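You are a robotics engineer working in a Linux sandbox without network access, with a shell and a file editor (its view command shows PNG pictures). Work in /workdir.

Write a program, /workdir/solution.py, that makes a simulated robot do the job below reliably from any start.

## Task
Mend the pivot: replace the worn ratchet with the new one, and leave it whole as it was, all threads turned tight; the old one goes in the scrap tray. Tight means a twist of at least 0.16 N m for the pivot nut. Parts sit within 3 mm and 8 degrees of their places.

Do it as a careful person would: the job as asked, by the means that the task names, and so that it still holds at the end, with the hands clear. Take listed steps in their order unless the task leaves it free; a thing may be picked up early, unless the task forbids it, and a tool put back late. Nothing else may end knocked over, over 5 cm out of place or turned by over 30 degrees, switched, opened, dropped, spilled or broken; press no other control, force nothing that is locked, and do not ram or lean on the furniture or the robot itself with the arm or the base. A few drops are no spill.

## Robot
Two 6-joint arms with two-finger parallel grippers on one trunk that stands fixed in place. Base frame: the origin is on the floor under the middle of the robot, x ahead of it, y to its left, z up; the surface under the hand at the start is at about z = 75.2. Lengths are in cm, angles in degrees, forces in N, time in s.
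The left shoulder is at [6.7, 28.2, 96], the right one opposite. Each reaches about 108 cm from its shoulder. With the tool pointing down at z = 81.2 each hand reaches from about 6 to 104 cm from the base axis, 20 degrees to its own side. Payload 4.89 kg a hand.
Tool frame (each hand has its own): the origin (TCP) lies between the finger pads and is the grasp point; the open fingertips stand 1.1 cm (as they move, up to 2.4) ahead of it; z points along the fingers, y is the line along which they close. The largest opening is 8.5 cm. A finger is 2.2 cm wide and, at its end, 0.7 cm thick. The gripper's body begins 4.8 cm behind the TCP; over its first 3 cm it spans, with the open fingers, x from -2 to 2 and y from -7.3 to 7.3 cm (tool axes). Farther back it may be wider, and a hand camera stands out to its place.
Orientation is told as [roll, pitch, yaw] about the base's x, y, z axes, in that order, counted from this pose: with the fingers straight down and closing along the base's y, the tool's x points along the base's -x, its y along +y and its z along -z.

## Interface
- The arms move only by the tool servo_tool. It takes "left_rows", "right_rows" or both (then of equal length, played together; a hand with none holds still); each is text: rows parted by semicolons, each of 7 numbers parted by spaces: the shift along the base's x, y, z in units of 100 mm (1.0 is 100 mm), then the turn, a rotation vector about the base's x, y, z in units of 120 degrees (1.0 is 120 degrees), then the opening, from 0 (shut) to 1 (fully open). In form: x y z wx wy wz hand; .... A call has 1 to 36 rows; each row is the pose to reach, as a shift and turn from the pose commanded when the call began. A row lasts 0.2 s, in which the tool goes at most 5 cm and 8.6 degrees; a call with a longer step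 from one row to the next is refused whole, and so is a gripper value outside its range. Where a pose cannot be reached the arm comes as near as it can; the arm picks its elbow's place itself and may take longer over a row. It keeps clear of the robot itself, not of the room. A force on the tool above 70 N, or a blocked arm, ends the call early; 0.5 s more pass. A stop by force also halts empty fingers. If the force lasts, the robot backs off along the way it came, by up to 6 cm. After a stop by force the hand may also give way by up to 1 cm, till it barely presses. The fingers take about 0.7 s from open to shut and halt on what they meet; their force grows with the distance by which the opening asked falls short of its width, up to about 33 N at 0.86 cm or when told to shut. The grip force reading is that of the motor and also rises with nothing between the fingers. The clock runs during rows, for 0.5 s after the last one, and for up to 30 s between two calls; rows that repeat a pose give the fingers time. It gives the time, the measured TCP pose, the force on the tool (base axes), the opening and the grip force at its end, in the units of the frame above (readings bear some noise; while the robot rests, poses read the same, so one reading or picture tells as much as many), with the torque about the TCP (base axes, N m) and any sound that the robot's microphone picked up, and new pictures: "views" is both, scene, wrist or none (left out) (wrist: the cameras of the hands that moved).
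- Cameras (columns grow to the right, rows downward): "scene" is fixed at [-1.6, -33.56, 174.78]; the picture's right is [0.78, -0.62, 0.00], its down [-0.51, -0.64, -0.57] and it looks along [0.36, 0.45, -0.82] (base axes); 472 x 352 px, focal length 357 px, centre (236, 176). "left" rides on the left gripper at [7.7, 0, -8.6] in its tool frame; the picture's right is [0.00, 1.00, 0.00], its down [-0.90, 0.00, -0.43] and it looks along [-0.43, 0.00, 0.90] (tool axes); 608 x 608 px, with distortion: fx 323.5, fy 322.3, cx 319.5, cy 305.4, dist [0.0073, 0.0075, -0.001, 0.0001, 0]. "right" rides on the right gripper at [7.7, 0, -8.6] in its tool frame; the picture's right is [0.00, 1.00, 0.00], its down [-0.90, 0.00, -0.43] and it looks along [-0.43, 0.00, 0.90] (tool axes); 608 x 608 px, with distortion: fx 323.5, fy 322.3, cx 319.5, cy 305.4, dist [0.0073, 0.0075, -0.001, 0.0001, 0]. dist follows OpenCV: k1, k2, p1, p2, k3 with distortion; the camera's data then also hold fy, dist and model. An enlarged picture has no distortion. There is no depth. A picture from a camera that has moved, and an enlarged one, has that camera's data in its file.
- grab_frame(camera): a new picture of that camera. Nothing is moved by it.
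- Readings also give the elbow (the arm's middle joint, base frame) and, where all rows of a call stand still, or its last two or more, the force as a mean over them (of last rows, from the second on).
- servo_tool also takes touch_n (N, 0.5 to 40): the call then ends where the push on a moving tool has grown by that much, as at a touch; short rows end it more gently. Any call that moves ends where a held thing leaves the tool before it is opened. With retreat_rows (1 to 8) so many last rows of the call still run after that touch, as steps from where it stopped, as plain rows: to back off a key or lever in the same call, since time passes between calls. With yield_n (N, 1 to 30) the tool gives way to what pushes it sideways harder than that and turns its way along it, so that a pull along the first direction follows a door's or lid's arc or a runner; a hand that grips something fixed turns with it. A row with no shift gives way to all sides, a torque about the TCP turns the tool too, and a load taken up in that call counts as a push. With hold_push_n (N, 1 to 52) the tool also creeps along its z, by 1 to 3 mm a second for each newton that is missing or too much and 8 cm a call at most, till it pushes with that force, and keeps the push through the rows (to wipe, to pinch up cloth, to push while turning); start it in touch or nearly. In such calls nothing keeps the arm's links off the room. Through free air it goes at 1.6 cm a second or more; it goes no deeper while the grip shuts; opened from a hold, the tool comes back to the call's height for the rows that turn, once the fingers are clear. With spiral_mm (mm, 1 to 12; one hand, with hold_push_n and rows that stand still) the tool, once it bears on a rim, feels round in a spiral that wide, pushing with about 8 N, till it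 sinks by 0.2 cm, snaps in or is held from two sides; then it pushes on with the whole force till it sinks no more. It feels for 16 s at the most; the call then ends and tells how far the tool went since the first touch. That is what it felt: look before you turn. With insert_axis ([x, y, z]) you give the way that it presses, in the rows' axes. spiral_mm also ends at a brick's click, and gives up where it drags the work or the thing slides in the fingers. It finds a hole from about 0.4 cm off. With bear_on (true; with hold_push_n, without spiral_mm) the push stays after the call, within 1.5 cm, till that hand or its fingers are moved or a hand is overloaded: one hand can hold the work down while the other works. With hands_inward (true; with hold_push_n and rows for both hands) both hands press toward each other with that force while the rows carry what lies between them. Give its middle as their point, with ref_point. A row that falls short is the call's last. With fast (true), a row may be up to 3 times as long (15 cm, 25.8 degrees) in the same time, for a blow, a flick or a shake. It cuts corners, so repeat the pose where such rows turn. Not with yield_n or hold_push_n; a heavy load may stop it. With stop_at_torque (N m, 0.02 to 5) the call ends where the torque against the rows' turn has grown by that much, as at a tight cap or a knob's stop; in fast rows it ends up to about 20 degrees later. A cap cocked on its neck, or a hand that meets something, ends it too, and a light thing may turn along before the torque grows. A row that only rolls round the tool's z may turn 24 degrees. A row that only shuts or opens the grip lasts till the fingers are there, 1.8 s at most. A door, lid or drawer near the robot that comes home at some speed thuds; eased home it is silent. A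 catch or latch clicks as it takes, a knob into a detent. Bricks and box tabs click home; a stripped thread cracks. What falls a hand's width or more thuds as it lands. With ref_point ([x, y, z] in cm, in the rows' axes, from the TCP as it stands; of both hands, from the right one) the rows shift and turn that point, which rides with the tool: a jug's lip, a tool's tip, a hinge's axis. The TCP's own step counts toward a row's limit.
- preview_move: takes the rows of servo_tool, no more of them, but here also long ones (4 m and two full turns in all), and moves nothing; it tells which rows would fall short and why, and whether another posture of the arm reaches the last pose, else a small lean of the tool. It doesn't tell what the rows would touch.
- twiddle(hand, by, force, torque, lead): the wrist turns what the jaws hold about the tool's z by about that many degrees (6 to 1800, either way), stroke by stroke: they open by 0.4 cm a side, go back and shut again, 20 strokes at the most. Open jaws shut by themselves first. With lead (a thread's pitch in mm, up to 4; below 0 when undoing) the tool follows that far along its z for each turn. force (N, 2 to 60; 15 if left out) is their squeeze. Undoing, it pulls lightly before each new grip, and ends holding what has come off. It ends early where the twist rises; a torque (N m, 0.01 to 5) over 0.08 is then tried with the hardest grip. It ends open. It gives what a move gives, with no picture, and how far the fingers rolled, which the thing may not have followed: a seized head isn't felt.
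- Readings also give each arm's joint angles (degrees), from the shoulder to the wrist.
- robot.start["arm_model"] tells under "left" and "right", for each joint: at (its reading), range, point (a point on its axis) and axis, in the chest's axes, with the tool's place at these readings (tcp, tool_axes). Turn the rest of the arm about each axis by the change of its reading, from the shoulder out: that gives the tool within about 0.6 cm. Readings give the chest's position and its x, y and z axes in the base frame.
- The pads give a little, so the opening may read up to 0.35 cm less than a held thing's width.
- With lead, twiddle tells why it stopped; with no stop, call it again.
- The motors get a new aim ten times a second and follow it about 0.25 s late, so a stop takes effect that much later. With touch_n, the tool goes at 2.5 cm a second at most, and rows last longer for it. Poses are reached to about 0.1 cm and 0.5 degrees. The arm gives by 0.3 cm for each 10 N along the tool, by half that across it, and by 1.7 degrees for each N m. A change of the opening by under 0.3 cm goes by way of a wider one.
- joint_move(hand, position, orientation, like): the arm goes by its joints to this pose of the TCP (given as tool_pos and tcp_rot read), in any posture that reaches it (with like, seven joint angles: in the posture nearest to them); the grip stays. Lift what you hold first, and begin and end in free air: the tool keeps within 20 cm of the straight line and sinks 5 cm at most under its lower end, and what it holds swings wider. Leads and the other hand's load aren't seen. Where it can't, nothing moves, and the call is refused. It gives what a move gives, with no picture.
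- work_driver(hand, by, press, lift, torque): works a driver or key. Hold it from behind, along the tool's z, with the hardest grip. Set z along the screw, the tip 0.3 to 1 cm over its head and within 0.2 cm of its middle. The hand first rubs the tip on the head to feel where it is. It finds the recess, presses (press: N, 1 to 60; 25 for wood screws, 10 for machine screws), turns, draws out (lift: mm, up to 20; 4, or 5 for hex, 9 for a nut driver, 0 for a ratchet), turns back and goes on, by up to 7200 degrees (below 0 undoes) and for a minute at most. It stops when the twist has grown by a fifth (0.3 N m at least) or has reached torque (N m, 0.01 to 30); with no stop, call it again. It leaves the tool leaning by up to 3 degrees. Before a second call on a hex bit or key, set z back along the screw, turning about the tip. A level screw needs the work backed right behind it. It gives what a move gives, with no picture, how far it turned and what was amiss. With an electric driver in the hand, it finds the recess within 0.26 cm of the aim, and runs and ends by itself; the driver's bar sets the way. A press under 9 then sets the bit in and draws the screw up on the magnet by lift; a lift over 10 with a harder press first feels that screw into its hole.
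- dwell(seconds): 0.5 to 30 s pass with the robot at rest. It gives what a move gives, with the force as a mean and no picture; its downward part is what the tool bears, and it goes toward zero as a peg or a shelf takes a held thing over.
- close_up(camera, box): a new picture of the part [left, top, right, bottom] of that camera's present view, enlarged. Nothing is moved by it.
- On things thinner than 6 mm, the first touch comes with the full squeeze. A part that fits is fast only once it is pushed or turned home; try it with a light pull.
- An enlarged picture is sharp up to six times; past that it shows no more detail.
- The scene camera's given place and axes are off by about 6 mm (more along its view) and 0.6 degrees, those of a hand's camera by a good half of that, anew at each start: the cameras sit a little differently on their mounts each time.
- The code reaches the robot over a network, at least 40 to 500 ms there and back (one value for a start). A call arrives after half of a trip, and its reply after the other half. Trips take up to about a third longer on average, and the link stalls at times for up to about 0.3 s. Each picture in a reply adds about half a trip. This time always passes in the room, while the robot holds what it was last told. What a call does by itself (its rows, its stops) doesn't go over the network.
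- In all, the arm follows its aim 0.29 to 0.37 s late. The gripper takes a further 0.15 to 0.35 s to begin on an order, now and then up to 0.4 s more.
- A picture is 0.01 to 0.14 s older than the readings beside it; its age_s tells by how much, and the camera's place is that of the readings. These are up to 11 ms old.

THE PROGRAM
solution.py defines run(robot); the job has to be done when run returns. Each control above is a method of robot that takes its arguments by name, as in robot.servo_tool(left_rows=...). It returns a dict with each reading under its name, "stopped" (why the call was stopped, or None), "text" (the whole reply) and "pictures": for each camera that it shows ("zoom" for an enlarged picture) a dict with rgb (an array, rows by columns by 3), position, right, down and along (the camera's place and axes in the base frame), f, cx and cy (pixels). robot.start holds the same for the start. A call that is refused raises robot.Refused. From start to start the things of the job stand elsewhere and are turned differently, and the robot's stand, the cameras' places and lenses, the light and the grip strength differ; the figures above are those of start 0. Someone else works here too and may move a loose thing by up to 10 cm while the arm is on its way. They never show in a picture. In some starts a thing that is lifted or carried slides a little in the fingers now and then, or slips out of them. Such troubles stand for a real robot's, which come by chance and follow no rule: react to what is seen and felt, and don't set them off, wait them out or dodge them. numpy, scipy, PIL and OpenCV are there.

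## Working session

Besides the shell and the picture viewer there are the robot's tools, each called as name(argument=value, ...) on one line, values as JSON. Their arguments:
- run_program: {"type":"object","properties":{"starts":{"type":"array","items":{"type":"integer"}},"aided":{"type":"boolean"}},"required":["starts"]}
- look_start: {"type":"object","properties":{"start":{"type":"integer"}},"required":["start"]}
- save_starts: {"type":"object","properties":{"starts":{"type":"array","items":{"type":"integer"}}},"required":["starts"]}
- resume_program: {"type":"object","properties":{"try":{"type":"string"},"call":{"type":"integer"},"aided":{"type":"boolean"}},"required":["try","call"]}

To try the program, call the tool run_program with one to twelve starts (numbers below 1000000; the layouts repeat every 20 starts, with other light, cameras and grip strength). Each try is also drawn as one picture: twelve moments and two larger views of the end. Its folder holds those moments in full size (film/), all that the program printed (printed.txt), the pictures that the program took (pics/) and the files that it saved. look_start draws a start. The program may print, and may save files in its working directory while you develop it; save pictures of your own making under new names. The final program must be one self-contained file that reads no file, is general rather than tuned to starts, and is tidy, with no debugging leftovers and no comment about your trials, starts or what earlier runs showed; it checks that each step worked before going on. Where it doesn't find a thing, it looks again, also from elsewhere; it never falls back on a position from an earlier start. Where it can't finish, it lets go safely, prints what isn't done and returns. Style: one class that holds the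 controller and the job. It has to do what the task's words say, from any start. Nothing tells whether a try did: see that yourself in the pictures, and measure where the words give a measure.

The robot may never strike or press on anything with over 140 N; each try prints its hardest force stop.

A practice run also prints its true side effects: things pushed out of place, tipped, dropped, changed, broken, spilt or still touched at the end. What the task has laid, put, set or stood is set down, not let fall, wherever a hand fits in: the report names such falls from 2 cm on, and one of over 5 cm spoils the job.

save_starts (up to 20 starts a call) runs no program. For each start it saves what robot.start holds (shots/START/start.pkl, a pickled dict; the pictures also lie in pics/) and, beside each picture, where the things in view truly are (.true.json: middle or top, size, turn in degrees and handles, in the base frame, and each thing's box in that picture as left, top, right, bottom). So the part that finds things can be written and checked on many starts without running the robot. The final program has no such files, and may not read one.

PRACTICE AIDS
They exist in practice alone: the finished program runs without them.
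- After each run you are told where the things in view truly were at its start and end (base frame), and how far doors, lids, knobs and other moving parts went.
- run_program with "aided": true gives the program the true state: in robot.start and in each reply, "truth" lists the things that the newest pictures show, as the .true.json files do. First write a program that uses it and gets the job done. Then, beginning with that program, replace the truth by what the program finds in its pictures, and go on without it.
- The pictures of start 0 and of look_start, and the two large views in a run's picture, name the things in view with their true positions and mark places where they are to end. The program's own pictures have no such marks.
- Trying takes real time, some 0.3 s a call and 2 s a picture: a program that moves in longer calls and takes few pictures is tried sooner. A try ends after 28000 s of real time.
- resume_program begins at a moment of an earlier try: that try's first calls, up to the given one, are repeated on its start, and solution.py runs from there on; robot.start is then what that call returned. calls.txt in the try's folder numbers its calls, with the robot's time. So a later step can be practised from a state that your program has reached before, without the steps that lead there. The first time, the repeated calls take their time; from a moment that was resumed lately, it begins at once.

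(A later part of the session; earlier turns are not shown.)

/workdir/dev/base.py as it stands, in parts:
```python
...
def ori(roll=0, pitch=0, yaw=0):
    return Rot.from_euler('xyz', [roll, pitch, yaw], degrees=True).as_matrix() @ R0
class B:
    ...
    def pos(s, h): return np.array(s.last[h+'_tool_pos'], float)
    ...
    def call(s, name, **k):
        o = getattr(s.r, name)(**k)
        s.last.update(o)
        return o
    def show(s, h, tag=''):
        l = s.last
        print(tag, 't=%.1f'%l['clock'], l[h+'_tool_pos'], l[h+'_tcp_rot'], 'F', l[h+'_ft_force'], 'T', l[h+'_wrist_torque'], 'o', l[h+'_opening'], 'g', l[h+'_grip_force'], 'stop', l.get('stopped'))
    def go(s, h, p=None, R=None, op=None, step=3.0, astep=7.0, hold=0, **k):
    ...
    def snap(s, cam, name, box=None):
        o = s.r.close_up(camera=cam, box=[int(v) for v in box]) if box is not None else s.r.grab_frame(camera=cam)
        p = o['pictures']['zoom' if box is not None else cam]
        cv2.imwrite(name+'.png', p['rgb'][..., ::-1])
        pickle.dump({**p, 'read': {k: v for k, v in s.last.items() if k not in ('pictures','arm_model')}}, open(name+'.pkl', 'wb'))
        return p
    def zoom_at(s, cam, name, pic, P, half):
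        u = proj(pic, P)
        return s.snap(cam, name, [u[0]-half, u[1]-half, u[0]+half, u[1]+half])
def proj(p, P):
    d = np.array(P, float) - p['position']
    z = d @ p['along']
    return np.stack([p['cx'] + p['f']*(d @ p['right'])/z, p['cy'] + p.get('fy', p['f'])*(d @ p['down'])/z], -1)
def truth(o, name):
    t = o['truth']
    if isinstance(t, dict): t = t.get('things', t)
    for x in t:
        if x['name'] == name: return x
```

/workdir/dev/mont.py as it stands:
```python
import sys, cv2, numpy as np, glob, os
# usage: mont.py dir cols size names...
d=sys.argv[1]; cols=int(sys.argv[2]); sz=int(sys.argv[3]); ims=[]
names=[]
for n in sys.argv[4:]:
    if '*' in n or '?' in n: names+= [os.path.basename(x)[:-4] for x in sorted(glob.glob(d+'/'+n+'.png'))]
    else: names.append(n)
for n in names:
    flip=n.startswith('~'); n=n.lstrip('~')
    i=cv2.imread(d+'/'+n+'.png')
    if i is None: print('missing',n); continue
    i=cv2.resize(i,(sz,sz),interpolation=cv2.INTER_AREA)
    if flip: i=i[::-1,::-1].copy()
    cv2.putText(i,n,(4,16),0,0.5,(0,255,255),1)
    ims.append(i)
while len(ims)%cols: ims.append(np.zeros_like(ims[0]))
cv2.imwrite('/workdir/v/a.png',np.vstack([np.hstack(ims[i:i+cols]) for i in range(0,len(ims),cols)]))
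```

View /workdir/v/a.png

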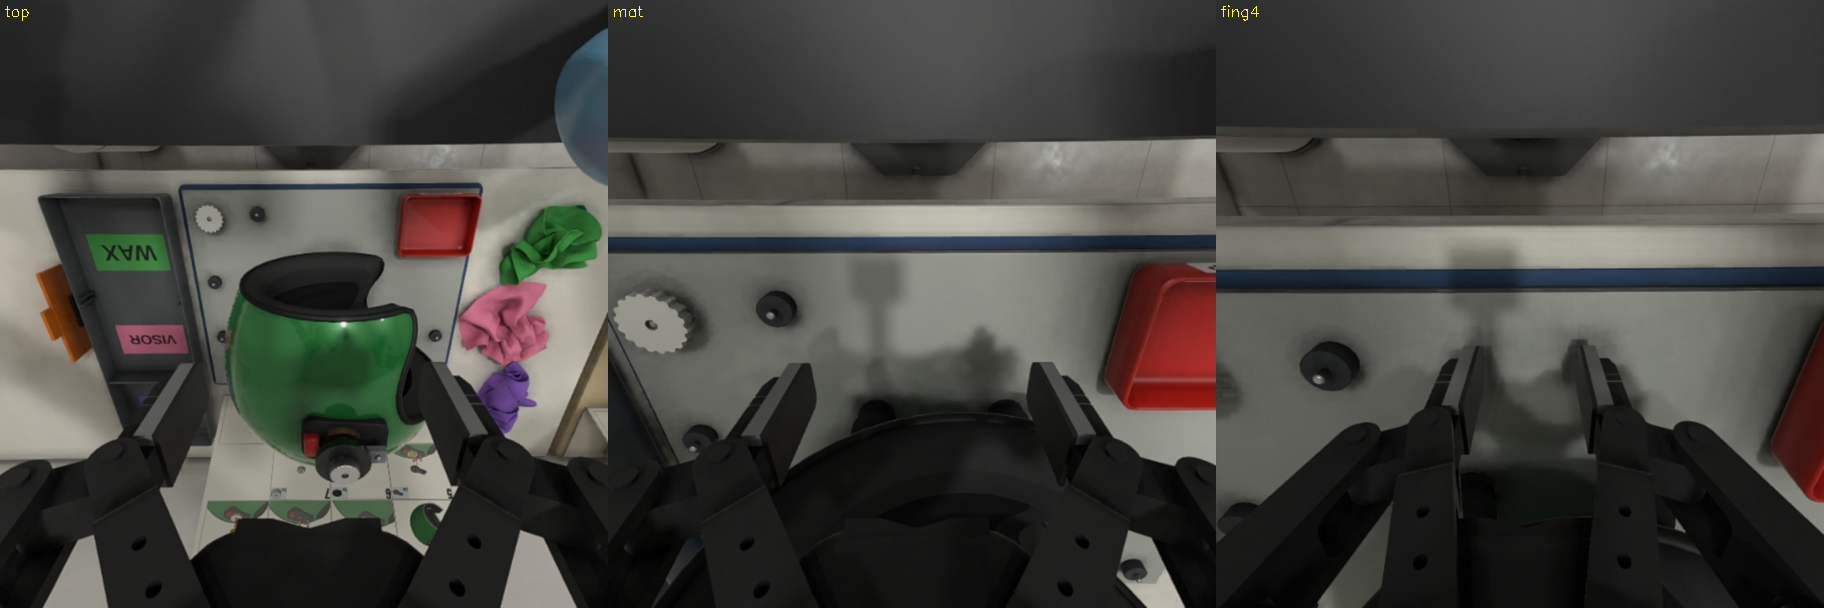

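```bash
cd /workdir; cat > dev/t1.py <<'EOF'
import sys; sys.path.insert(0,'dev')
from base import *
from scipy.optimize import least_squares
from scipy.ndimage import map_coordinates
d='runs/004_start0/'
obs=[]
for i in range(10):
    p=pickle.load(open(d+f'cal{i}z.pkl','rb'))
    if i==0: print({k:v for k,v in p.items() if k not in('rgb','read')})
    g=cv2.GaussianBlur(p['rgb'].astype(np.float32).mean(2),(0,0),1.5)
    R=ori(*p['read']['right_tcp_rot']); T=np.array(p['read']['right_tool_pos'])
    C=np.stack([p['right'],p['down'],p['along']],1)
    print(i,np.round(R.T@(p['position']-T),3),np.round(R.T@p['along'],4),np.round(R.T@p['right'],4))
    # rectify on plane z
    P=np.array([42.9,4.47,106.85]); s=0.01
    xs=np.arange(-200,201)*s
    X,Y=np.meshgrid(xs,xs)
    W=P+np.stack([X,Y,0*X],-1)
    u=proj(p,W).astype(np.float32)
    im=cv2.remap(g,u[...,0],u[...,1],cv2.INTER_LINEAR)
    gx=cv2.Sobel(im,cv2.CV_32F,1,0); gy=cv2.Sobel(im,cv2.CV_32F,0,1)
    a=np.linspace(0,2*np.pi,90,endpoint=False)
    best=None
    def sc(cx,cy,r):
        x=cx[...,None]+r*np.cos(a); y=cy[...,None]+r*np.sin(a)
        v=map_coordinates(gx,[y,x],order=1)*np.cos(a)+map_coordinates(gy,[y,x],order=1)*np.sin(a)
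        return np.tanh(v/10).mean(-1)
    cx,cy=np.meshgrid(np.arange(130,271,2.),np.arange(130,271,2.))
    S=sc(cx,cy,33); k=np.unravel_index(S.argmax(),S.shape); c=np.array([cx[k],cy[k]]); r=33
    for it in range(3):
        t=np.arange(-6,6.1,.25)
        x=c[0]+(r+t)[:,None]*np.cos(a); y=c[1]+(r+t)[:,None]*np.sin(a)
        v=map_coordinates(gx,[y,x],order=1)*np.cos(a)+map_coordinates(gy,[y,x],order=1)*np.sin(a)
        j=v.argmax(0); px=x[j,np.arange(90)]; py=y[j,np.arange(90)]
        f=least_squares(lambda q:np.hypot(px-q[0],py-q[1])-q[2],[*c,r],loss='soft_l1',f_scale=.5); c=f.x[:2]; r=f.x[2]
    Wc=P+np.array([(c[0]-200)*s,(c[1]-200)*s,0])
    print('   ',np.round(Wc,3),r*s,np.std(f.fun)*s,S.max())
    obs.append((p,proj(p,Wc),C))
def res(q):
    out=[]
    for p,u,C in obs:
        C2=C@Rot.from_rotvec(q[6:9]).as_matrix()
        pp=dict(p,position=p['position']+C@q[3:6],right=C2[:,0],down=C2[:,1],along=C2[:,2])
        out+=list((proj(pp,q[:3])-u)/p['f']*np.linalg.norm(q[:3]-p['position']))
    return np.array(out)
f=least_squares(res,[42.9,4.47,106.85,0,0,0,0,0,0])
print(np.round(f.x[:6],3),np.degrees(f.x[6:])); print(np.round(f.fun,3))
print(np.sqrt(np.diag(np.linalg.inv(f.jac.T@f.jac)))*0.005)
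EOF
python3 dev/t1.py
```

```text
{'position': array([ 35.23,   4.36, 119.5 ]), 'right': array([-8.0e-04,  1.0e+00,  1.1e-03]), 'down': array([9.033e-01, 2.000e-04, 4.289e-01]), 'along': array([ 0.4289,  0.0013, -0.9033]), 'f': 1959.2, 'cx': 294.8, 'cy': 105.4, 'age_s': 0.045}
0 [ 7.72 -0.1  -8.6 ] [-0.4289  0.0013  0.9033] [ 8.0e-04  1.0e+00 -1.1e-03]
    [ 43.027   4.166 106.85 ] 0.3181946191884042 0.002288211971020515 0.9999999783758088
1 [ 7.73 -0.08 -8.61] [-4.292e-01  9.000e-04  9.032e-01] [ 4.e-04  1.e+00 -8.e-04]
    [ 43.111   4.156 106.85 ] 0.32118649879257 0.002236401123663001 0.9999999914005163
2 [ 7.752 -0.057 -8.583] [-0.4307  0.0016  0.9025] [-3.e-04  1.e+00 -2.e-03]
    [ 43.151   4.359 106.85 ] 0.31808448356516933 0.002643784198981565 0.9999894118782617
3 [ 7.785  0.028 -8.614] [-0.4318  0.0012  0.902 ] [-0.      1.     -0.0014]
    [ 43.108   4.559 106.85 ] 0.31887424033706163 0.0026789497432898246 0.9999923886225102
4 [ 7.803  0.041 -8.649] [-0.4329  0.0018  0.9015] [ 6.0e-04  1.0e+00 -1.7e-03]
    [ 43.126   4.664 106.85 ] 0.3204686570094155 0.003883615640304729 0.9999205054495879
5 [ 7.742  0.038 -8.577] [-0.4305  0.002   0.9026] [ 5.e-04  1.e+00 -2.e-03]
    [ 43.105   4.584 106.85 ] 0.3163292427749679 0.017497566010467883 0.9987769174845165
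6 [ 7.778 -0.059 -8.603] [-0.4299  0.0016  0.9029] [ 5.0e-04  1.0e+00 -1.6e-03]
    [ 43.161   4.308 106.85 ] 0.31800080639228756 0.0024533576919302342 0.9999995642556802
7 [ 7.736 -0.102 -8.581] [-4.297e-01  5.000e-04  9.030e-01] [2.1e-03 1.0e+00 5.0e-04]
    [ 43.113   4.144 106.85 ] 0.32353881968176124 0.0029062552226169305 0.9999992716047471
8 [ 7.637 -0.098 -8.6  ] [-0.4286  0.001   0.9036] [ 1.7e-03  1.0e+00 -3.0e-04]
    [ 42.817   4.141 106.85 ] 0.32064746318551535 0.002872688503049994 0.9999985443027805
9 [ 7.57  -0.035 -8.63 ] [-4.294e-01 -8.000e-04  9.031e-01] [0.0011 1.     0.0015]
    [ 42.624   4.286 106.85 ] 0.2832904503978376 0.018814311935621223 0.5900499253295256
[ 42.871   4.421 106.834   0.301  -0.153  -0.571] [ 0.16137994 -0.09314867  0.81092791]
[ 0.008 -0.005 -0.005 -0.001 -0.001 -0.003 -0.005  0.007  0.005 -0.009
 -0.014 -0.006  0.01   0.013  0.008 -0.003 -0.009 -0.008  0.003  0.016]
[0.00241982 0.00243199 0.00834016 0.29943703 0.17090815 0.2885979
 0.00917885 0.01588045 0.03322531]
```

```bash
cd /workdir; cat >> dev/base.py <<'EOF'
def tip(op): return float(np.interp(op, [0,1,2,3,4,5,6,7,8.5], [2.39,2.41,2.40,2.34,2.24,2.09,1.89,1.61,1.08]))
def tell(o, *names):
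    for n in names:
        t = truth(o, n)
        if t: print('   truth', n, t.get('centre'), t.get('size'), t.get('yaw'), t.get('tilt'), t.get('foot_top_z'))
EOF
cat > dev/e4.py <<'EOF'
def run(robot):
    b = B(robot)
    P = np.array([42.89, 4.51, 106.85])
    b.go('left', [40, 45, 122])
    R = ori(0,0,90)
    b.go('right', P + [0,0,6], R, op=4.0)
    b.go('right', [P[0], P[1], 105.95 + tip(2.6)], R, step=1); b.show('right')
    b.go('right', op=2.0, hold=4); b.show('right', 'grip')
    p = b.snap('right', 'n0'); b.zoom_at('right', 'n0z', p, P, 90)
    for k in range(4):
        o = b.call('twiddle', hand='right', by=-360, lead=-1.0, force=20); b.show('right', 'tw')
        print(o['text'] if k == 0 else o['text'][:400])
        o = robot.grab_frame(camera='right'); tell(o, 'pivot nut', 'green helmet', 'pivot cover')
        b.zoom_at('right', 'n%dz' % (k+1), o['pictures']['right'], P, 90)
        if b.last['right_grip_force'] > 3: break
EOF
cat dev/base.py dev/e4.py > solution.py
```

```text
(no output)
```

run_program(starts=[0], aided=true)

```text
start 0: the program ran to its end; ended at 165 s after 18 calls; force stops 0; side effects: none; picture: runs/005_start0/film.png
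truly, at the start (base frame, cm): new ratchet middle [26.0, -14.0, 76.9], turned -90.0 degrees; visor carrier middle [42.9, 5.6, 104.7], turned -90.0 degrees; pivot cover middle [42.9, 4.4, 105.4], turned -90.0 degrees; pawl middle [42.9, 1.4, 103.6], turned -90.0 degrees; pivot nut middle [42.9, 4.5, 106.3], turned -90.0 degrees; worn ratchet middle [42.9, 4.4, 103.4], turned -90.0 degrees; scrap tray top [27.1, 19.8, 76.2], turned -90.0 degrees; green helmet middle [43.2, 4.2, 91.9], turned -90.0 degrees
truly, at the end (base frame, cm): new ratchet middle [26.0, -14.0, 76.9], turned -90.0 degrees; visor carrier middle [42.9, 5.7, 104.7], turned -90.0 degrees; pivot cover middle [42.9, 4.4, 105.4], turned -90.0 degrees; pawl middle [42.9, 1.4, 103.6], turned -90.0 degrees; pivot nut middle [42.9, 4.5, 106.7], turned -90.0 degrees; worn ratchet middle [42.9, 4.4, 103.4], turned -90.0 degrees; scrap tray top [27.1, 19.8, 76.2], turned -90.0 degrees; green helmet middle [43.2, 4.2, 91.9], turned -90.0 degrees; cradle board middle [40.0, 4.0, 77.6], turned -90.0 degrees; pivot leaflet middle [69.5, 4.0, 89.0], turned -90.0 degrees; scrap tray middle [27.1, 19.8, 77.2], turned -90.0 degrees

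   truth pivot nut [42.9, 4.5, 106.4] [2.6, 2.6, 1.1] -89.0 1 [105.8, 107.0]
   truth green helmet [43.2, 4.2, 91.9] [28.3, 25.9, 29.6] -90.0 1 [76.6, 107.1]
   truth pivot cover [42.9, 4.4, 105.4] [5.2, 5.2, 0.7] -89.0 1 [105.0, 105.9]
tw t=92.7 [42.93, 4.45, 108.53] [0.3, -0.2, 89.4] F [0.0, -0.2, 0.5] T [-0.01, -0.02, 0.02] o 3.88 g 0.1 stop None
clock: 92.7
left_tool_pos: [40.01, 44.98, 122.05]
left_tcp_rot: [0.0, 0.0, 0.0]
left_ft_force: [-0.4, -0.2, -0.5]
left_mean force: [0.11, 0.18, -0.09]
left_wrist_torque: [0.03, 0.03, 0.0]
left_opening: 8.52
left_grip_force: 0.0
left_joint angles: [-28.1, -22.5, 0.0, 96.2, 73.7, 90.0, -28.1]
left_elbow: [-7.77, 33.82, 135.12]
right_tool_pos: [42.93, 4.45, 108.53]
right_tcp_rot: [0.3, -0.2, 89.4]
ri
   truth pivot nut [42.9, 4.5, 106.5] [2.6, 2.6, 1.1] -90.0 1 [105.9, 107.1]
   truth green helmet [43.2, 4.2, 91.9] [28.3, 25.9, 29.6] -90.0 1 [76.6, 107.1]
   truth pivot cover [42.9, 4.4, 105.4] [5.2, 5.2, 0.7] -89.0 1 [105.0, 105.9]
tw t=128.9 [42.95, 4.47, 108.67] [0.4, -0.6, 89.3] F [-0.4, 0.5, -0.4] T [-0.01, -0.02, 0.02] o 3.88 g 0.1 stop None
clock: 128.9
left_tool_pos: [40.01, 44.98, 122.05]
left_tcp_rot: [0.0, 0.0, 0.0]
left_ft_force: [-0.2, -0.1, -0.1]
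left_mean force: [0.09, 0.25, -0.02]
left_wrist_torque: [0.0, -0.01, 0.03]
left_opening: 8.52
left_grip_force: 0.0
left_joint angles: [-28.1, -22.5, 0.0, 96.2, 73.7, 90.0, -28.1]
left_elbow: [-7.77, 33.82, 135.12]
right_tool_pos: [42.95, 4.47, 108.67]
right_tcp_rot: [0.4, -0.6, 89.3]

   truth pivot nut [42.9, 4.5, 106.6] [2.6, 2.6, 1.1] -90.0 1 [106.0, 107.2]
   truth green helmet [43.2, 4.2, 91.9] [28.3, 25.9, 29.6] -90.0 1 [76.6, 107.1]
   truth pivot cover [42.9, 4.4, 105.4] [5.2, 5.2, 0.7] -90.0 1 [105.0, 105.8]
tw t=165.2 [42.95, 4.45, 108.76] [0.5, -0.9, 88.9] F [-0.7, 0.6, 0.1] T [0.01, -0.03, -0.03] o 3.88 g 0.1 stop None
clock: 165.2
left_tool_pos: [40.01, 44.98, 122.05]
left_tcp_rot: [0.0, 0.0, 0.0]
left_ft_force: [-0.2, 0.0, -0.1]
left_mean force: [-0.18, 0.25, 0.04]
left_wrist_torque: [0.02, 0.01, -0.01]
left_opening: 8.52
left_grip_force: 0.0
left_joint angles: [-28.1, -22.5, 0.0, 96.2, 73.7, 90.0, -28.1]
left_elbow: [-7.77, 33.82, 135.12]
right_tool_pos: [42.95, 4.45, 108.76]
right_tcp_rot: [0.5, -0.9, 88.9]

   truth pivot nut [42.9, 4.5, 106.7] [2.6, 2.6, 1.1] -90.0 1 [106.1, 107.3]
   truth green helmet [43.2, 4.2, 91.9] [28.3, 25.9, 29.6] -90.0 1 [76.6, 107.1]
   truth pivot cover [42.9, 4.4, 105.4] [5.2, 5.2, 0.7] -90.0 1 [105.0, 105.8]
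```

```bash
cd /workdir; grep -v '^left\|^chest\|^right_\(tool\|tcp\|ft\|wr\|op\|gr\|el\)' runs/005_start0/printed.txt | head -12
cat > dev/e5.py <<'EOF'
def run(robot):
    b = B(robot)
    P = np.array([42.89, 4.51, 106.85])
    R = ori(0,0,90)
    b.go('right', [P[0], P[1], 106.35 + tip(2.6)], R, step=1); b.show('right')
    for k in range(6):
        o = b.call('twiddle', hand='right', by=-360, lead=-1.0, force=20); b.show('right', 'tw')
        print([l for l in o['text'].split('\n') if not l.startswith(('left','right_','chest','clock'))], [k for k in o if not k.startswith(('left','right_','chest','clock'))])
        o = robot.grab_frame(camera='right'); tell(o, 'pivot nut')
        b.zoom_at('right', 'n%dz' % (k+1), o['pictures']['right'], P, 90)
        if b.last['right_grip_force'] > 3: break
EOF
cat dev/base.py dev/e5.py > solution.py
```

```text
 t=7.1 [42.84, 4.57, 108.3] [0.0, 0.2, 90.0] F [-0.3, 0.3, 0.0] T [0.03, 0.04, -0.05] o 4.02 g 0.0 stop None
grip t=9.2 [42.89, 4.57, 108.32] [-0.1, 0.1, 90.0] F [0.3, 0.7, 0.0] T [0.02, -0.03, 0.01] o 2.62 g 19.1 stop None
tw t=56.3 [42.93, 4.46, 108.43] [0.1, -0.3, 89.8] F [0.5, -0.4, 0.1] T [-0.02, 0.01, -0.01] o 3.88 g 0.0 stop None
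clock: 56.3
right_mean force: [0.0, -0.13, -0.05]
right_joint angles: [38.3, 12.0, 0.0, 85.3, 97.4, 89.7, -51.5]
fingers rolled: -360.0
strokes: 5
   truth pivot nut [42.9, 4.5, 106.4] [2.6, 2.6, 1.1] -89.0 1 [105.8, 107.0]
   truth green helmet [43.2, 4.2, 91.9] [28.3, 25.9, 29.6] -90.0 1 [76.6, 107.1]
   truth pivot cover [42.9, 4.4, 105.4] [5.2, 5.2, 0.7] -89.0 1 [105.0, 105.9]
tw t=92.7 [42.93, 4.45, 108.53] [0.3, -0.2, 89.4] F [0.0, -0.2, 0.5] T [-0.01, -0.02, 0.02] o 3.88 g 0.1 stop None
```

resume_program(try="runs/005_start0", call=18, aided=true)

```text
start 0: the program ran to its end; ended at 238 s after 7 calls; force stops 0; side effects: pivot nut is still touched; picture: runs/006_start0/film.png
truly, at the start (base frame, cm): new ratchet middle [26.0, -14.0, 76.9], turned -90.0 degrees; visor carrier middle [42.9, 5.6, 104.7], turned -90.0 degrees; pivot cover middle [42.9, 4.4, 105.4], turned -90.0 degrees; pawl middle [42.9, 1.4, 103.6], turned -90.0 degrees; pivot nut middle [42.9, 4.5, 106.3], turned -90.0 degrees; worn ratchet middle [42.9, 4.4, 103.4], turned -90.0 degrees; scrap tray top [27.1, 19.8, 76.2], turned -90.0 degrees; green helmet middle [43.2, 4.2, 91.9], turned -90.0 degrees
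truly, at the end (base frame, cm): new ratchet middle [26.0, -14.0, 76.9], turned -90.0 degrees; visor carrier middle [42.9, 5.6, 104.7], turned -90.0 degrees; pivot cover middle [42.9, 4.4, 105.4], turned -90.0 degrees; pawl middle [42.9, 1.4, 103.6], turned -90.0 degrees; pivot nut middle [43.0, 4.5, 107.4], turned -81.0 degrees; worn ratchet middle [42.9, 4.4, 103.4], turned -90.0 degrees; scrap tray top [27.1, 19.8, 76.2], turned -90.0 degrees; green helmet middle [43.2, 4.2, 91.9], turned -90.0 degrees; cradle board middle [40.0, 4.0, 77.6], turned -90.0 degrees; pivot leaflet middle [69.5, 4.0, 89.0], turned -90.0 degrees; scrap tray middle [27.1, 19.8, 77.2], turned -90.0 degrees
 t=166.5 [42.86, 4.47, 108.65] [0.1, 0.0, 89.9] F [0.3, -0.1, -0.5] T [-0.01, 0.01, 0.01] o 3.88 g 0.0 stop None
tw t=202.8 [42.93, 4.45, 108.81] [-0.2, -0.6, 90.0] F [-0.9, 0.0, -0.2] T [0.03, 0.0, -0.02] o 3.88 g 0.0 stop None
['fingers rolled: -360.0', 'strokes: 4'] ['stopped', 'text', 'fingers rolled', 'strokes', 'truth', 'pictures']
   truth pivot nut [42.9, 4.5, 106.8] [2.6, 2.6, 1.1] -84.0 1 [106.2, 107.4]
tw t=237.7 [42.97, 4.53, 109.42] [-0.2, -0.6, 89.8] F [-0.8, 0.0, -0.8] T [0.02, 0.0, 0.02] o 2.59 g 33.1 stop it has come off its thread and is still held
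['fingers rolled: -360.0', 'strokes: 4', 'stopped: it has come off its thread and is still held'] ['stopped', 'text', 'fingers rolled', 'strokes', 'truth', 'pictures']
   truth pivot nut [43.0, 4.5, 107.4] [2.6, 2.6, 1.1] -81.0 1 [106.8, 108.0]
```

```bash
cd /workdir; cat > dev/t2.py <<'EOF'
import sys; sys.path.insert(0,'dev')
from base import *
ims=[]
s0=pickle.load(open('shots/0/start.pkl','rb'))
for p in [pickle.load(open('runs/004_start0/top.pkl','rb')), pickle.load(open('runs/003_start0/mat0.pkl','rb')), s0['pictures']['left']]:
    xs=np.arange(15,65,0.08); ys=np.arange(-22,32,0.08)
    Y,X=np.meshgrid(ys,xs)
    u=proj(p,np.stack([X,Y,0*X+76.2],-1)).astype(np.float32)
    im=cv2.remap(p['rgb'][...,::-1].copy(),u[...,0],u[...,1],cv2.INTER_LINEAR)
    for x in range(15,65,5):
        cv2.line(im,(0,int((x-15)/.08)),(8,int((x-15)/.08)),(0,255,255)); cv2.putText(im,str(x),(8,int((x-15)/.08)+4),0,.4,(0,255,255))
    for y in range(-20,32,5):
        cv2.line(im,(int((y+22)/.08),0),(int((y+22)/.08),8),(0,255,255)); cv2.putText(im,str(y),(int((y+22)/.08)-8,20),0,.4,(0,255,255))
    ims.append(im)
cv2.imwrite('v/a.png',np.hstack(ims))
EOF
python3 dev/t2.py
```

```text
(no output)
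```

View /workdir/v/a.png

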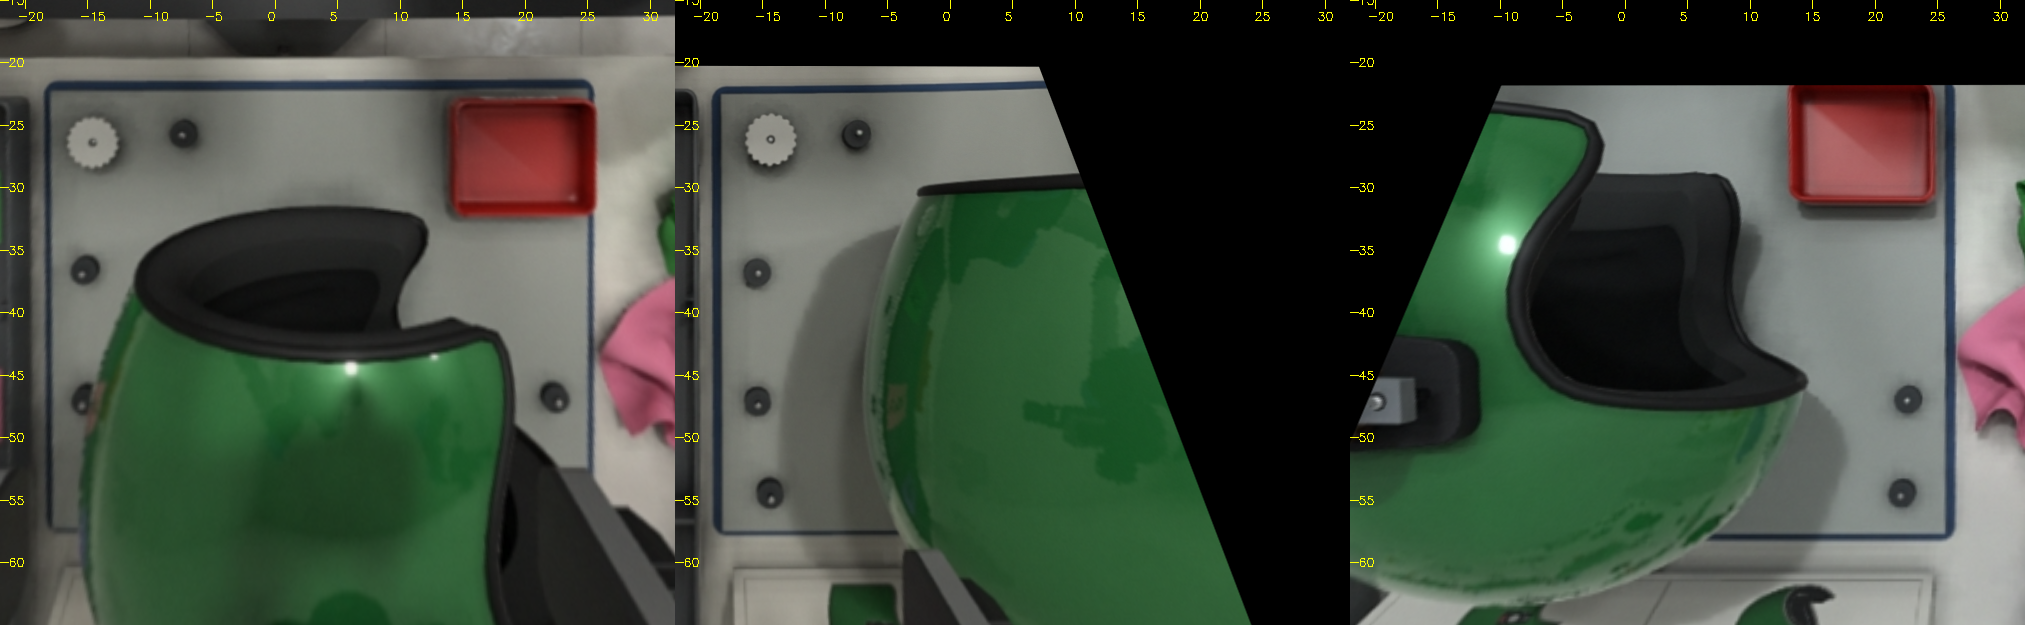

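```bash
cd /workdir; cat > dev/e6.py <<'EOF'
def run(robot):
    b = B(robot); h='right'
    b.open[h] = 0.0
    P = np.array([42.89, 4.51, 106.85])
    R = ori(0,0,90); Rb = ori(0,0,0)
    def look(name, Q, half=90, names=()):
        o = robot.grab_frame(camera=h); tell(o, *names)
        b.zoom_at(h, name, o['pictures'][h], Q, half)
    def hand(name, w, names=()):
        look(name, b.pos(h) + b.R(h) @ np.array([0,0,tip(w)-0.4]), 100, names)
    def park(name, w, spot, tn):
        b.go(h, [P[0], P[1], 112], R, step=0.5); b.show(h, 'lifted')
        hand(name+'_h0', w, [tn])
        b.go(h, [25, P[1], 112], Rb)
        b.go(h, [25, spot[1], 95], Rb)
        b.go(h, [*spot, 80], Rb)
        hand(name+'_h1', w, [tn])
        b.go(h, [*spot, 77.5], step=0.1, touch_n=3); b.show(h, 'down')
        b.go(h, op=w+1.0, hold=3)
        b.go(h, [*spot, 82], step=1)
        look(name+'_b', [*spot, 76.4], 90, [tn])
        b.go(h, [25, spot[1], 95], Rb)
        b.go(h, [25, P[1], 112], Rb)
        b.go(h, [P[0], P[1], 112], R, op=6.5)
        look(name+'_gone', P - [0,0,2], 90)
    def take(w, ztip):
        b.go(h, op=w+1.2, hold=3)
        b.go(h, [P[0], P[1]-0.03, ztip + tip(w)], R, step=1); b.show(h, 'at')
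        b.go(h, op=0, hold=4); b.show(h, 'grip')
    park('nut', 2.6, (25.2, -2.5), 'pivot nut')
    take(5.2, 104.7)
    park('cover', 5.2, (25.2, 9.5), 'pivot cover')
    take(3.2, 104.45)
    park('carrier', 3.2, (25.2, 3), 'visor carrier')
    take(3.0, 103.85)
    park('damper', 3.0, (31.3, -13), 'damper ring')
    take(4.0, 103.15)
    b.go(h, [P[0], P[1], 112], R, step=0.5); b.show(h, 'lifted')
    hand('worn_h0', 4.0, ['worn ratchet'])
    b.go(h, [27.1, 19.8, 112], Rb)
    b.go(h, [27.1, 19.8, 81], Rb)
    b.go(h, [27.1, 19.8, 77.5], step=0.1, touch_n=3); b.show(h, 'down')
    b.go(h, op=5.0, hold=3)
    b.go(h, [27.1, 19.8, 95], Rb)
    b.snap(h, 'tray')
    b.go(h, [25, 15, 112], Rb)
    b.go(h, [P[0], P[1], 111], R, op=6.5)
    look('bare', P - [0,0,2], 90)
    b.go(h, [P[0], P[1], 111], Rb, op=6.5)
    look('bare2', P - [0,0,2], 90)
    b.go(h, [25, 0, 112], Rb)
    b.snap(h, 'board')
EOF
cat dev/base.py dev/e6.py > solution.py
```

```text
(no output)
```

resume_program(try="runs/006_start0", call=25, aided=true)

```text
start 0: the program crashed; ended at 6089 s after 2152 calls; force stops 1, the hardest at 70 N; side effects: helmet green tipped; helmet green was pushed out of place; pivot worn is still touched; scrap tray is still touched; picture: runs/007_start0/film.png
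truly, at the start (base frame, cm): new ratchet middle [26.0, -14.0, 76.9], turned -90.0 degrees; visor carrier middle [42.9, 5.6, 104.7], turned -90.0 degrees; pivot cover middle [42.9, 4.4, 105.4], turned -90.0 degrees; pawl middle [42.9, 1.4, 103.6], turned -90.0 degrees; pivot nut middle [42.9, 4.5, 106.3], turned -90.0 degrees; worn ratchet middle [42.9, 4.4, 103.4], turned -90.0 degrees; scrap tray top [27.1, 19.8, 76.2], turned -90.0 degrees; green helmet middle [43.2, 4.2, 91.9], turned -90.0 degrees
truly, at the end (base frame, cm): new ratchet middle [28.8, -13.7, 76.9], turned -90.0 degrees; damper ring middle [33.0, -12.9, 76.1], turned 180.0 degrees; pivot cover middle [28.3, 11.0, 76.1], turned 179.0 degrees; worn ratchet middle [24.4, 22.8, 78.8], turned 167.0 degrees; scrap tray top [30.6, 19.6, 76.2], turned -90.0 degrees; scrap tray middle [30.6, 19.6, 77.2], turned -90.0 degrees; green cloth middle [30.8, 38.4, 76.9]; pink cloth middle [46.1, 36.2, 76.4]; green helmet middle [43.8, 4.2, 90.6], turned 122.0 degrees; cradle board middle [42.9, 4.2, 77.6], turned -90.0 degrees; purple cloth middle [61.6, 38.4, 77.1]; wax tin middle [45.5, 60.0, 75.8], turned -90.0 degrees
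1, -0.1, 90.0] F [0.6, 0.2, 0.4] T [0.01, 0.02, 0.03] o 3.95 g 32.4 stop None
   truth worn ratchet [42.8, 3.1, 109.9] [4.0, 4.0, 0.7] -98.0 6 [109.2, 110.5]
Traceback (most recent call last):
  File "solution.py", line 96, in run
    b.go(h, [27.1, 19.8, 77.5], step=0.1, touch_n=3); b.show(h, 'down')
    ~~~~^^^^^^^^^^^^^^^^^^^^^^^^^^^^^^^^^^^^^^^^^^^^
  File "solution.py", line 28, in go
    return s.go(h, p, R, None, step, astep, hold, **k)
           ~~~~^^^^^^^^^^^^^^^^^^^^^^^^^^^^^^^^^^^^^^^
  File "solution.py", line 28, in go
    return s.go(h, p, R, None, step, astep, hold, **k)
           ~~~~^^^^^^^^^^^^^^^^^^^^^^^^^^^^^^^^^^^^^^^
  File "solution.py", line 28, in go
    return s.go(h, p, R, None, step, astep, hold, **k)
           ~~~~^^^^^^^^^^^^^^^^^^^^^^^^^^^^^^^^^^^^^^^
  File "solution.py", line 27, in go
    s.go(h, p0 + d/2, Rot.from_rotvec(np.radians(w/2)).as_matrix() @ Rs, None, step, astep, 0, **k)
    ~~~~^^^^^^^^^^^^^^^^^^^^^^^^^^^^^^^^^^^^^^^^^^^^^^^^^^^^^^^^^^^^^^^^^^^^^^^^^^^^^^^^^^^^^^^^^^^
  File "solution.py", line 31, in go
    return s.call('servo_tool', **{h+'_rows': rows}, **k)
           ~~~~~~^^^^^^^^^^^^^^^^^^^^^^^^^^^^^^^^^^^^^^^^
  File "solution.py", line 13, in call
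    o = getattr(s.r, name)(**k)
RecursionError: maximum recursion depth exceeded
```

```bash
cd /workdir; grep -v '^ *File\|^    ' runs/007_start0/printed.txt | cut -c1-150 | head -50; sed -n '95,112p' runs/007_start0/calls.txt
```

```text
lifted t=239.1 [42.82, 4.5, 111.96] [0.0, -0.1, 90.0] F [0.3, -0.1, -0.5] T [-0.01, 0.01, 0.01] o 2.56 g 33.0 stop None
   truth pivot nut [42.8, 4.5, 110.0] [2.6, 2.6, 1.1] -81.0 2 [109.4, 110.6]
   truth pivot nut [25.0, -2.5, 78.1] [2.6, 2.6, 1.1] -171.0 2 [77.4, 78.7]
down t=251.9 [25.15, -2.57, 78.4] [0.1, -0.1, -0.3] F [0.1, -0.1, 0.1] T [-0.01, 0.01, 0.0] o 2.56 g 32.5 stop stopped in row 22 (right hand): the for
   truth pivot nut [25.1, -2.6, 76.3] [2.6, 2.6, 1.1] -171.0 0 [75.8, 76.9]
at t=268.3 [42.81, 4.51, 106.86] [0.0, -0.1, 90.2] F [-0.4, 0.1, 0.5] T [0.0, 0.0, 0.02] o 6.44 g 0.2 stop None
grip t=270.5 [42.83, 4.52, 106.91] [0.0, -0.1, 90.0] F [0.0, -1.0, -0.9] T [0.0, 0.0, 0.0] o 5.21 g 32.1 stop None
lifted t=273.5 [42.9, 4.47, 111.91] [0.2, 0.2, 90.0] F [0.9, 0.4, 1.0] T [-0.01, 0.0, 0.02] o 5.21 g 32.5 stop None
   truth pivot cover [42.9, 4.4, 110.4] [5.2, 5.2, 0.7] -90.0 2 [110.0, 110.9]
   truth pivot cover [25.1, 9.5, 78.6] [5.2, 5.2, 0.7] 179.0 2 [78.2, 79.1]
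down t=283.6 [25.37, 9.76, 80.25] [0.8, -0.8, -0.2] F [-0.1, -1.0, 0.1] T [-0.01, 0.02, 0.02] o 5.21 g 32.8 stop stopped in row 10 (right hand): the a
   truth pivot cover [25.3, 10.7, 76.1] [5.2, 5.2, 0.7] 179.0 0 [75.8, 76.5]
at t=298.8 [43.02, 4.51, 106.66] [0.1, -0.2, 89.8] F [-0.9, 0.2, -0.5] T [-0.03, 0.0, -0.01] o 4.33 g 0.0 stop None
grip t=301.0 [42.99, 4.52, 106.64] [0.2, -0.2, 90.0] F [-1.4, -0.6, -0.1] T [-0.02, 0.06, -0.03] o 3.21 g 32.8 stop None
lifted t=303.9 [42.88, 4.44, 111.99] [0.0, 0.2, 90.0] F [-0.3, -0.9, 0.1] T [0.0, 0.02, 0.01] o 3.21 g 32.5 stop None
   truth visor carrier [42.9, 5.6, 110.0] [5.7, 3.2, 0.7] -90.0 1 [109.6, 110.5]
   truth visor carrier [26.4, 2.9, 78.1] [5.7, 3.2, 0.7] -180.0 1 [77.7, 78.5]
down t=316.8 [25.22, 3.14, 78.15] [0.1, -0.2, -0.2] F [0.2, 0.4, 0.1] T [0.0, 0.01, -0.01] o 3.21 g 32.5 stop stopped in row 22 (right hand): the forc
   truth visor carrier [26.4, 3.1, 76.1] [5.7, 3.2, 0.7] -180.0 0 [75.8, 76.5]
at t=332.0 [42.88, 4.55, 106.05] [0.0, 0.0, 90.0] F [0.1, -0.1, -0.5] T [0.0, 0.01, -0.01] o 4.19 g 0.1 stop None
grip t=334.2 [42.87, 4.55, 106.19] [0.0, 0.1, 89.9] F [0.1, -0.3, 3.8] T [-0.02, 0.05, -0.01] o 2.59 g 32.9 stop None
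lifted t=337.3 [42.96, 4.58, 111.89] [0.0, 0.0, 90.0] F [-0.5, -0.6, -0.4] T [0.0, -0.01, 0.02] o 2.59 g 32.4 stop None
   truth damper ring [43.0, 4.4, 109.8] [2.6, 2.6, 0.6] -90.0 1 [109.4, 110.1]
   truth damper ring [29.0, -13.0, 82.9] [2.6, 2.6, 0.6] -180.0 1 [82.5, 83.2]
down t=488.9 [30.46, -13.08, 80.91] [-0.3, 0.1, 0.6] F [-0.4, -0.8, -0.8] T [0.0, -0.02, 0.02] o 2.59 g 32.5 stop stopped in row 2 (right hand): the f
   truth damper ring [30.3, -13.2, 76.1] [2.6, 2.6, 0.6] -180.0 0 [75.8, 76.4]
at t=504.6 [42.94, 4.59, 105.36] [-0.1, 0.2, 89.9] F [-0.6, 0.1, -0.4] T [0.02, 0.01, 0.02] o 5.16 g 0.1 stop None
grip t=506.9 [43.01, 4.57, 105.48] [-0.3, 0.2, 90.0] F [2.6, -1.4, 1.7] T [0.02, -0.01, 0.07] o 3.95 g 33.1 stop None
lifted t=510.4 [42.76, 4.39, 111.95] [0.1, -0.1, 90.0] F [0.6, 0.2, 0.4] T [0.01, 0.02, 0.03] o 3.95 g 32.4 stop None
   truth worn ratchet [42.8, 3.1, 109.9] [4.0, 4.0, 0.7] -98.0 6 [109.2, 110.5]
Traceback (most recent call last):
RecursionError: maximum recursion depth exceeded
95 345.4 s grab_frame
96 345.6 s close_up
97 347.7 s servo_tool
98 348.8 s servo_tool
99 349.9 s servo_tool
100 351.4 s servo_tool
101 352.6 s servo_tool
102 353.9 s servo_tool
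103 355.0 s servo_tool
104 356.1 s servo_tool
105 357.2 s servo_tool
106 358.4 s servo_tool
107 359.6 s servo_tool
108 360.6 s servo_tool
109 361.8 s servo_tool
110 363.1 s servo_tool
111 364.0 s servo_tool
112 365.2 s servo_tool
```

View /workdir/runs/007_start0/film.png

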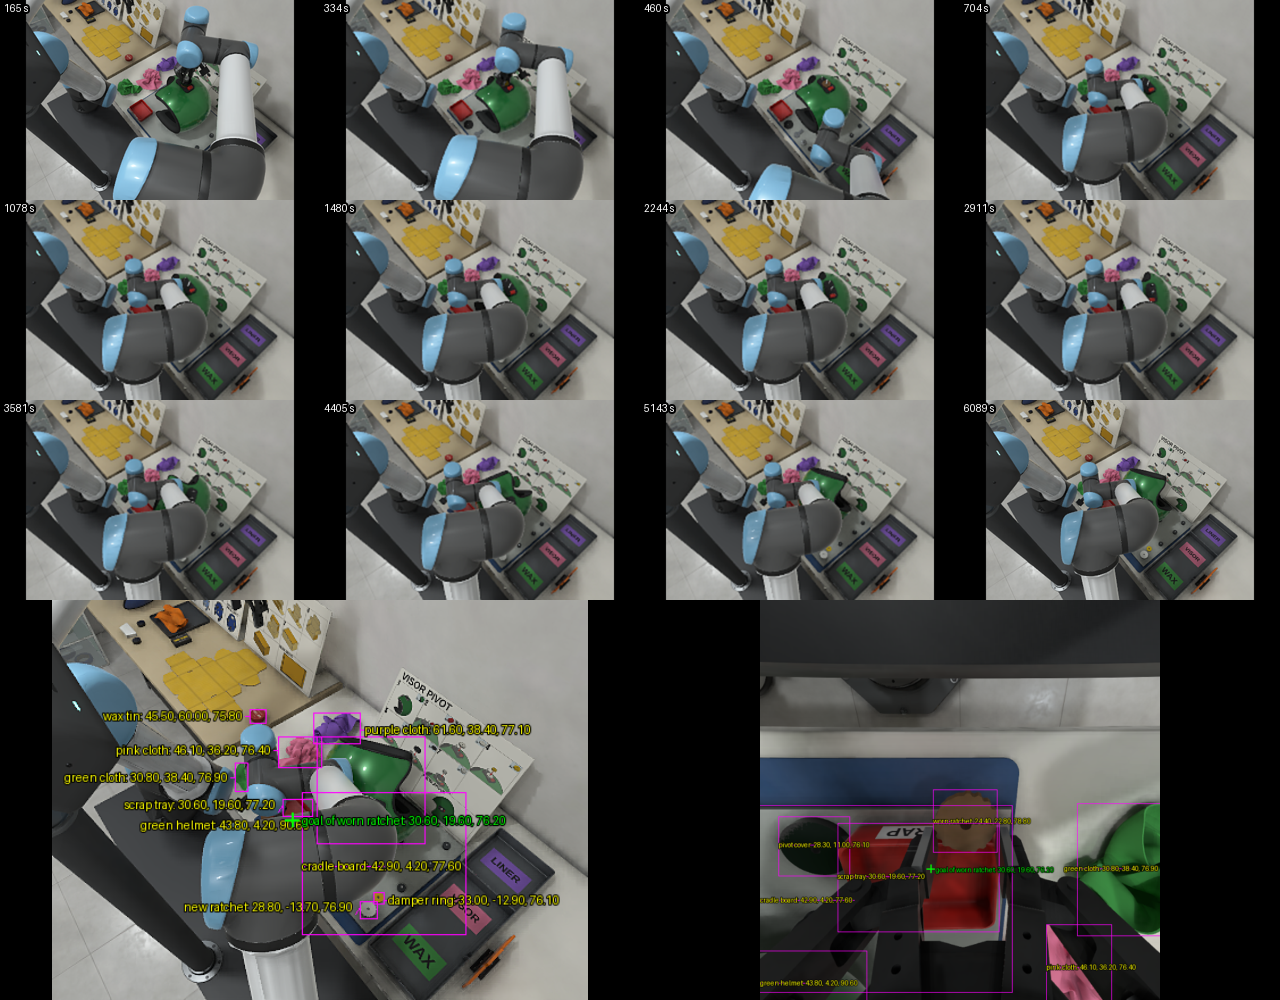

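```bash
cd /workdir; python3 dev/mont.py runs/007_start0 4 440 nut_h0 nut_h1 nut_b nut_gone cover_h0 cover_h1 cover_b cover_gone carrier_h0 carrier_h1 carrier_b carrier_gone damper_h0 worn_h0 damper_b damper_gone
```

```text
(no output)
```

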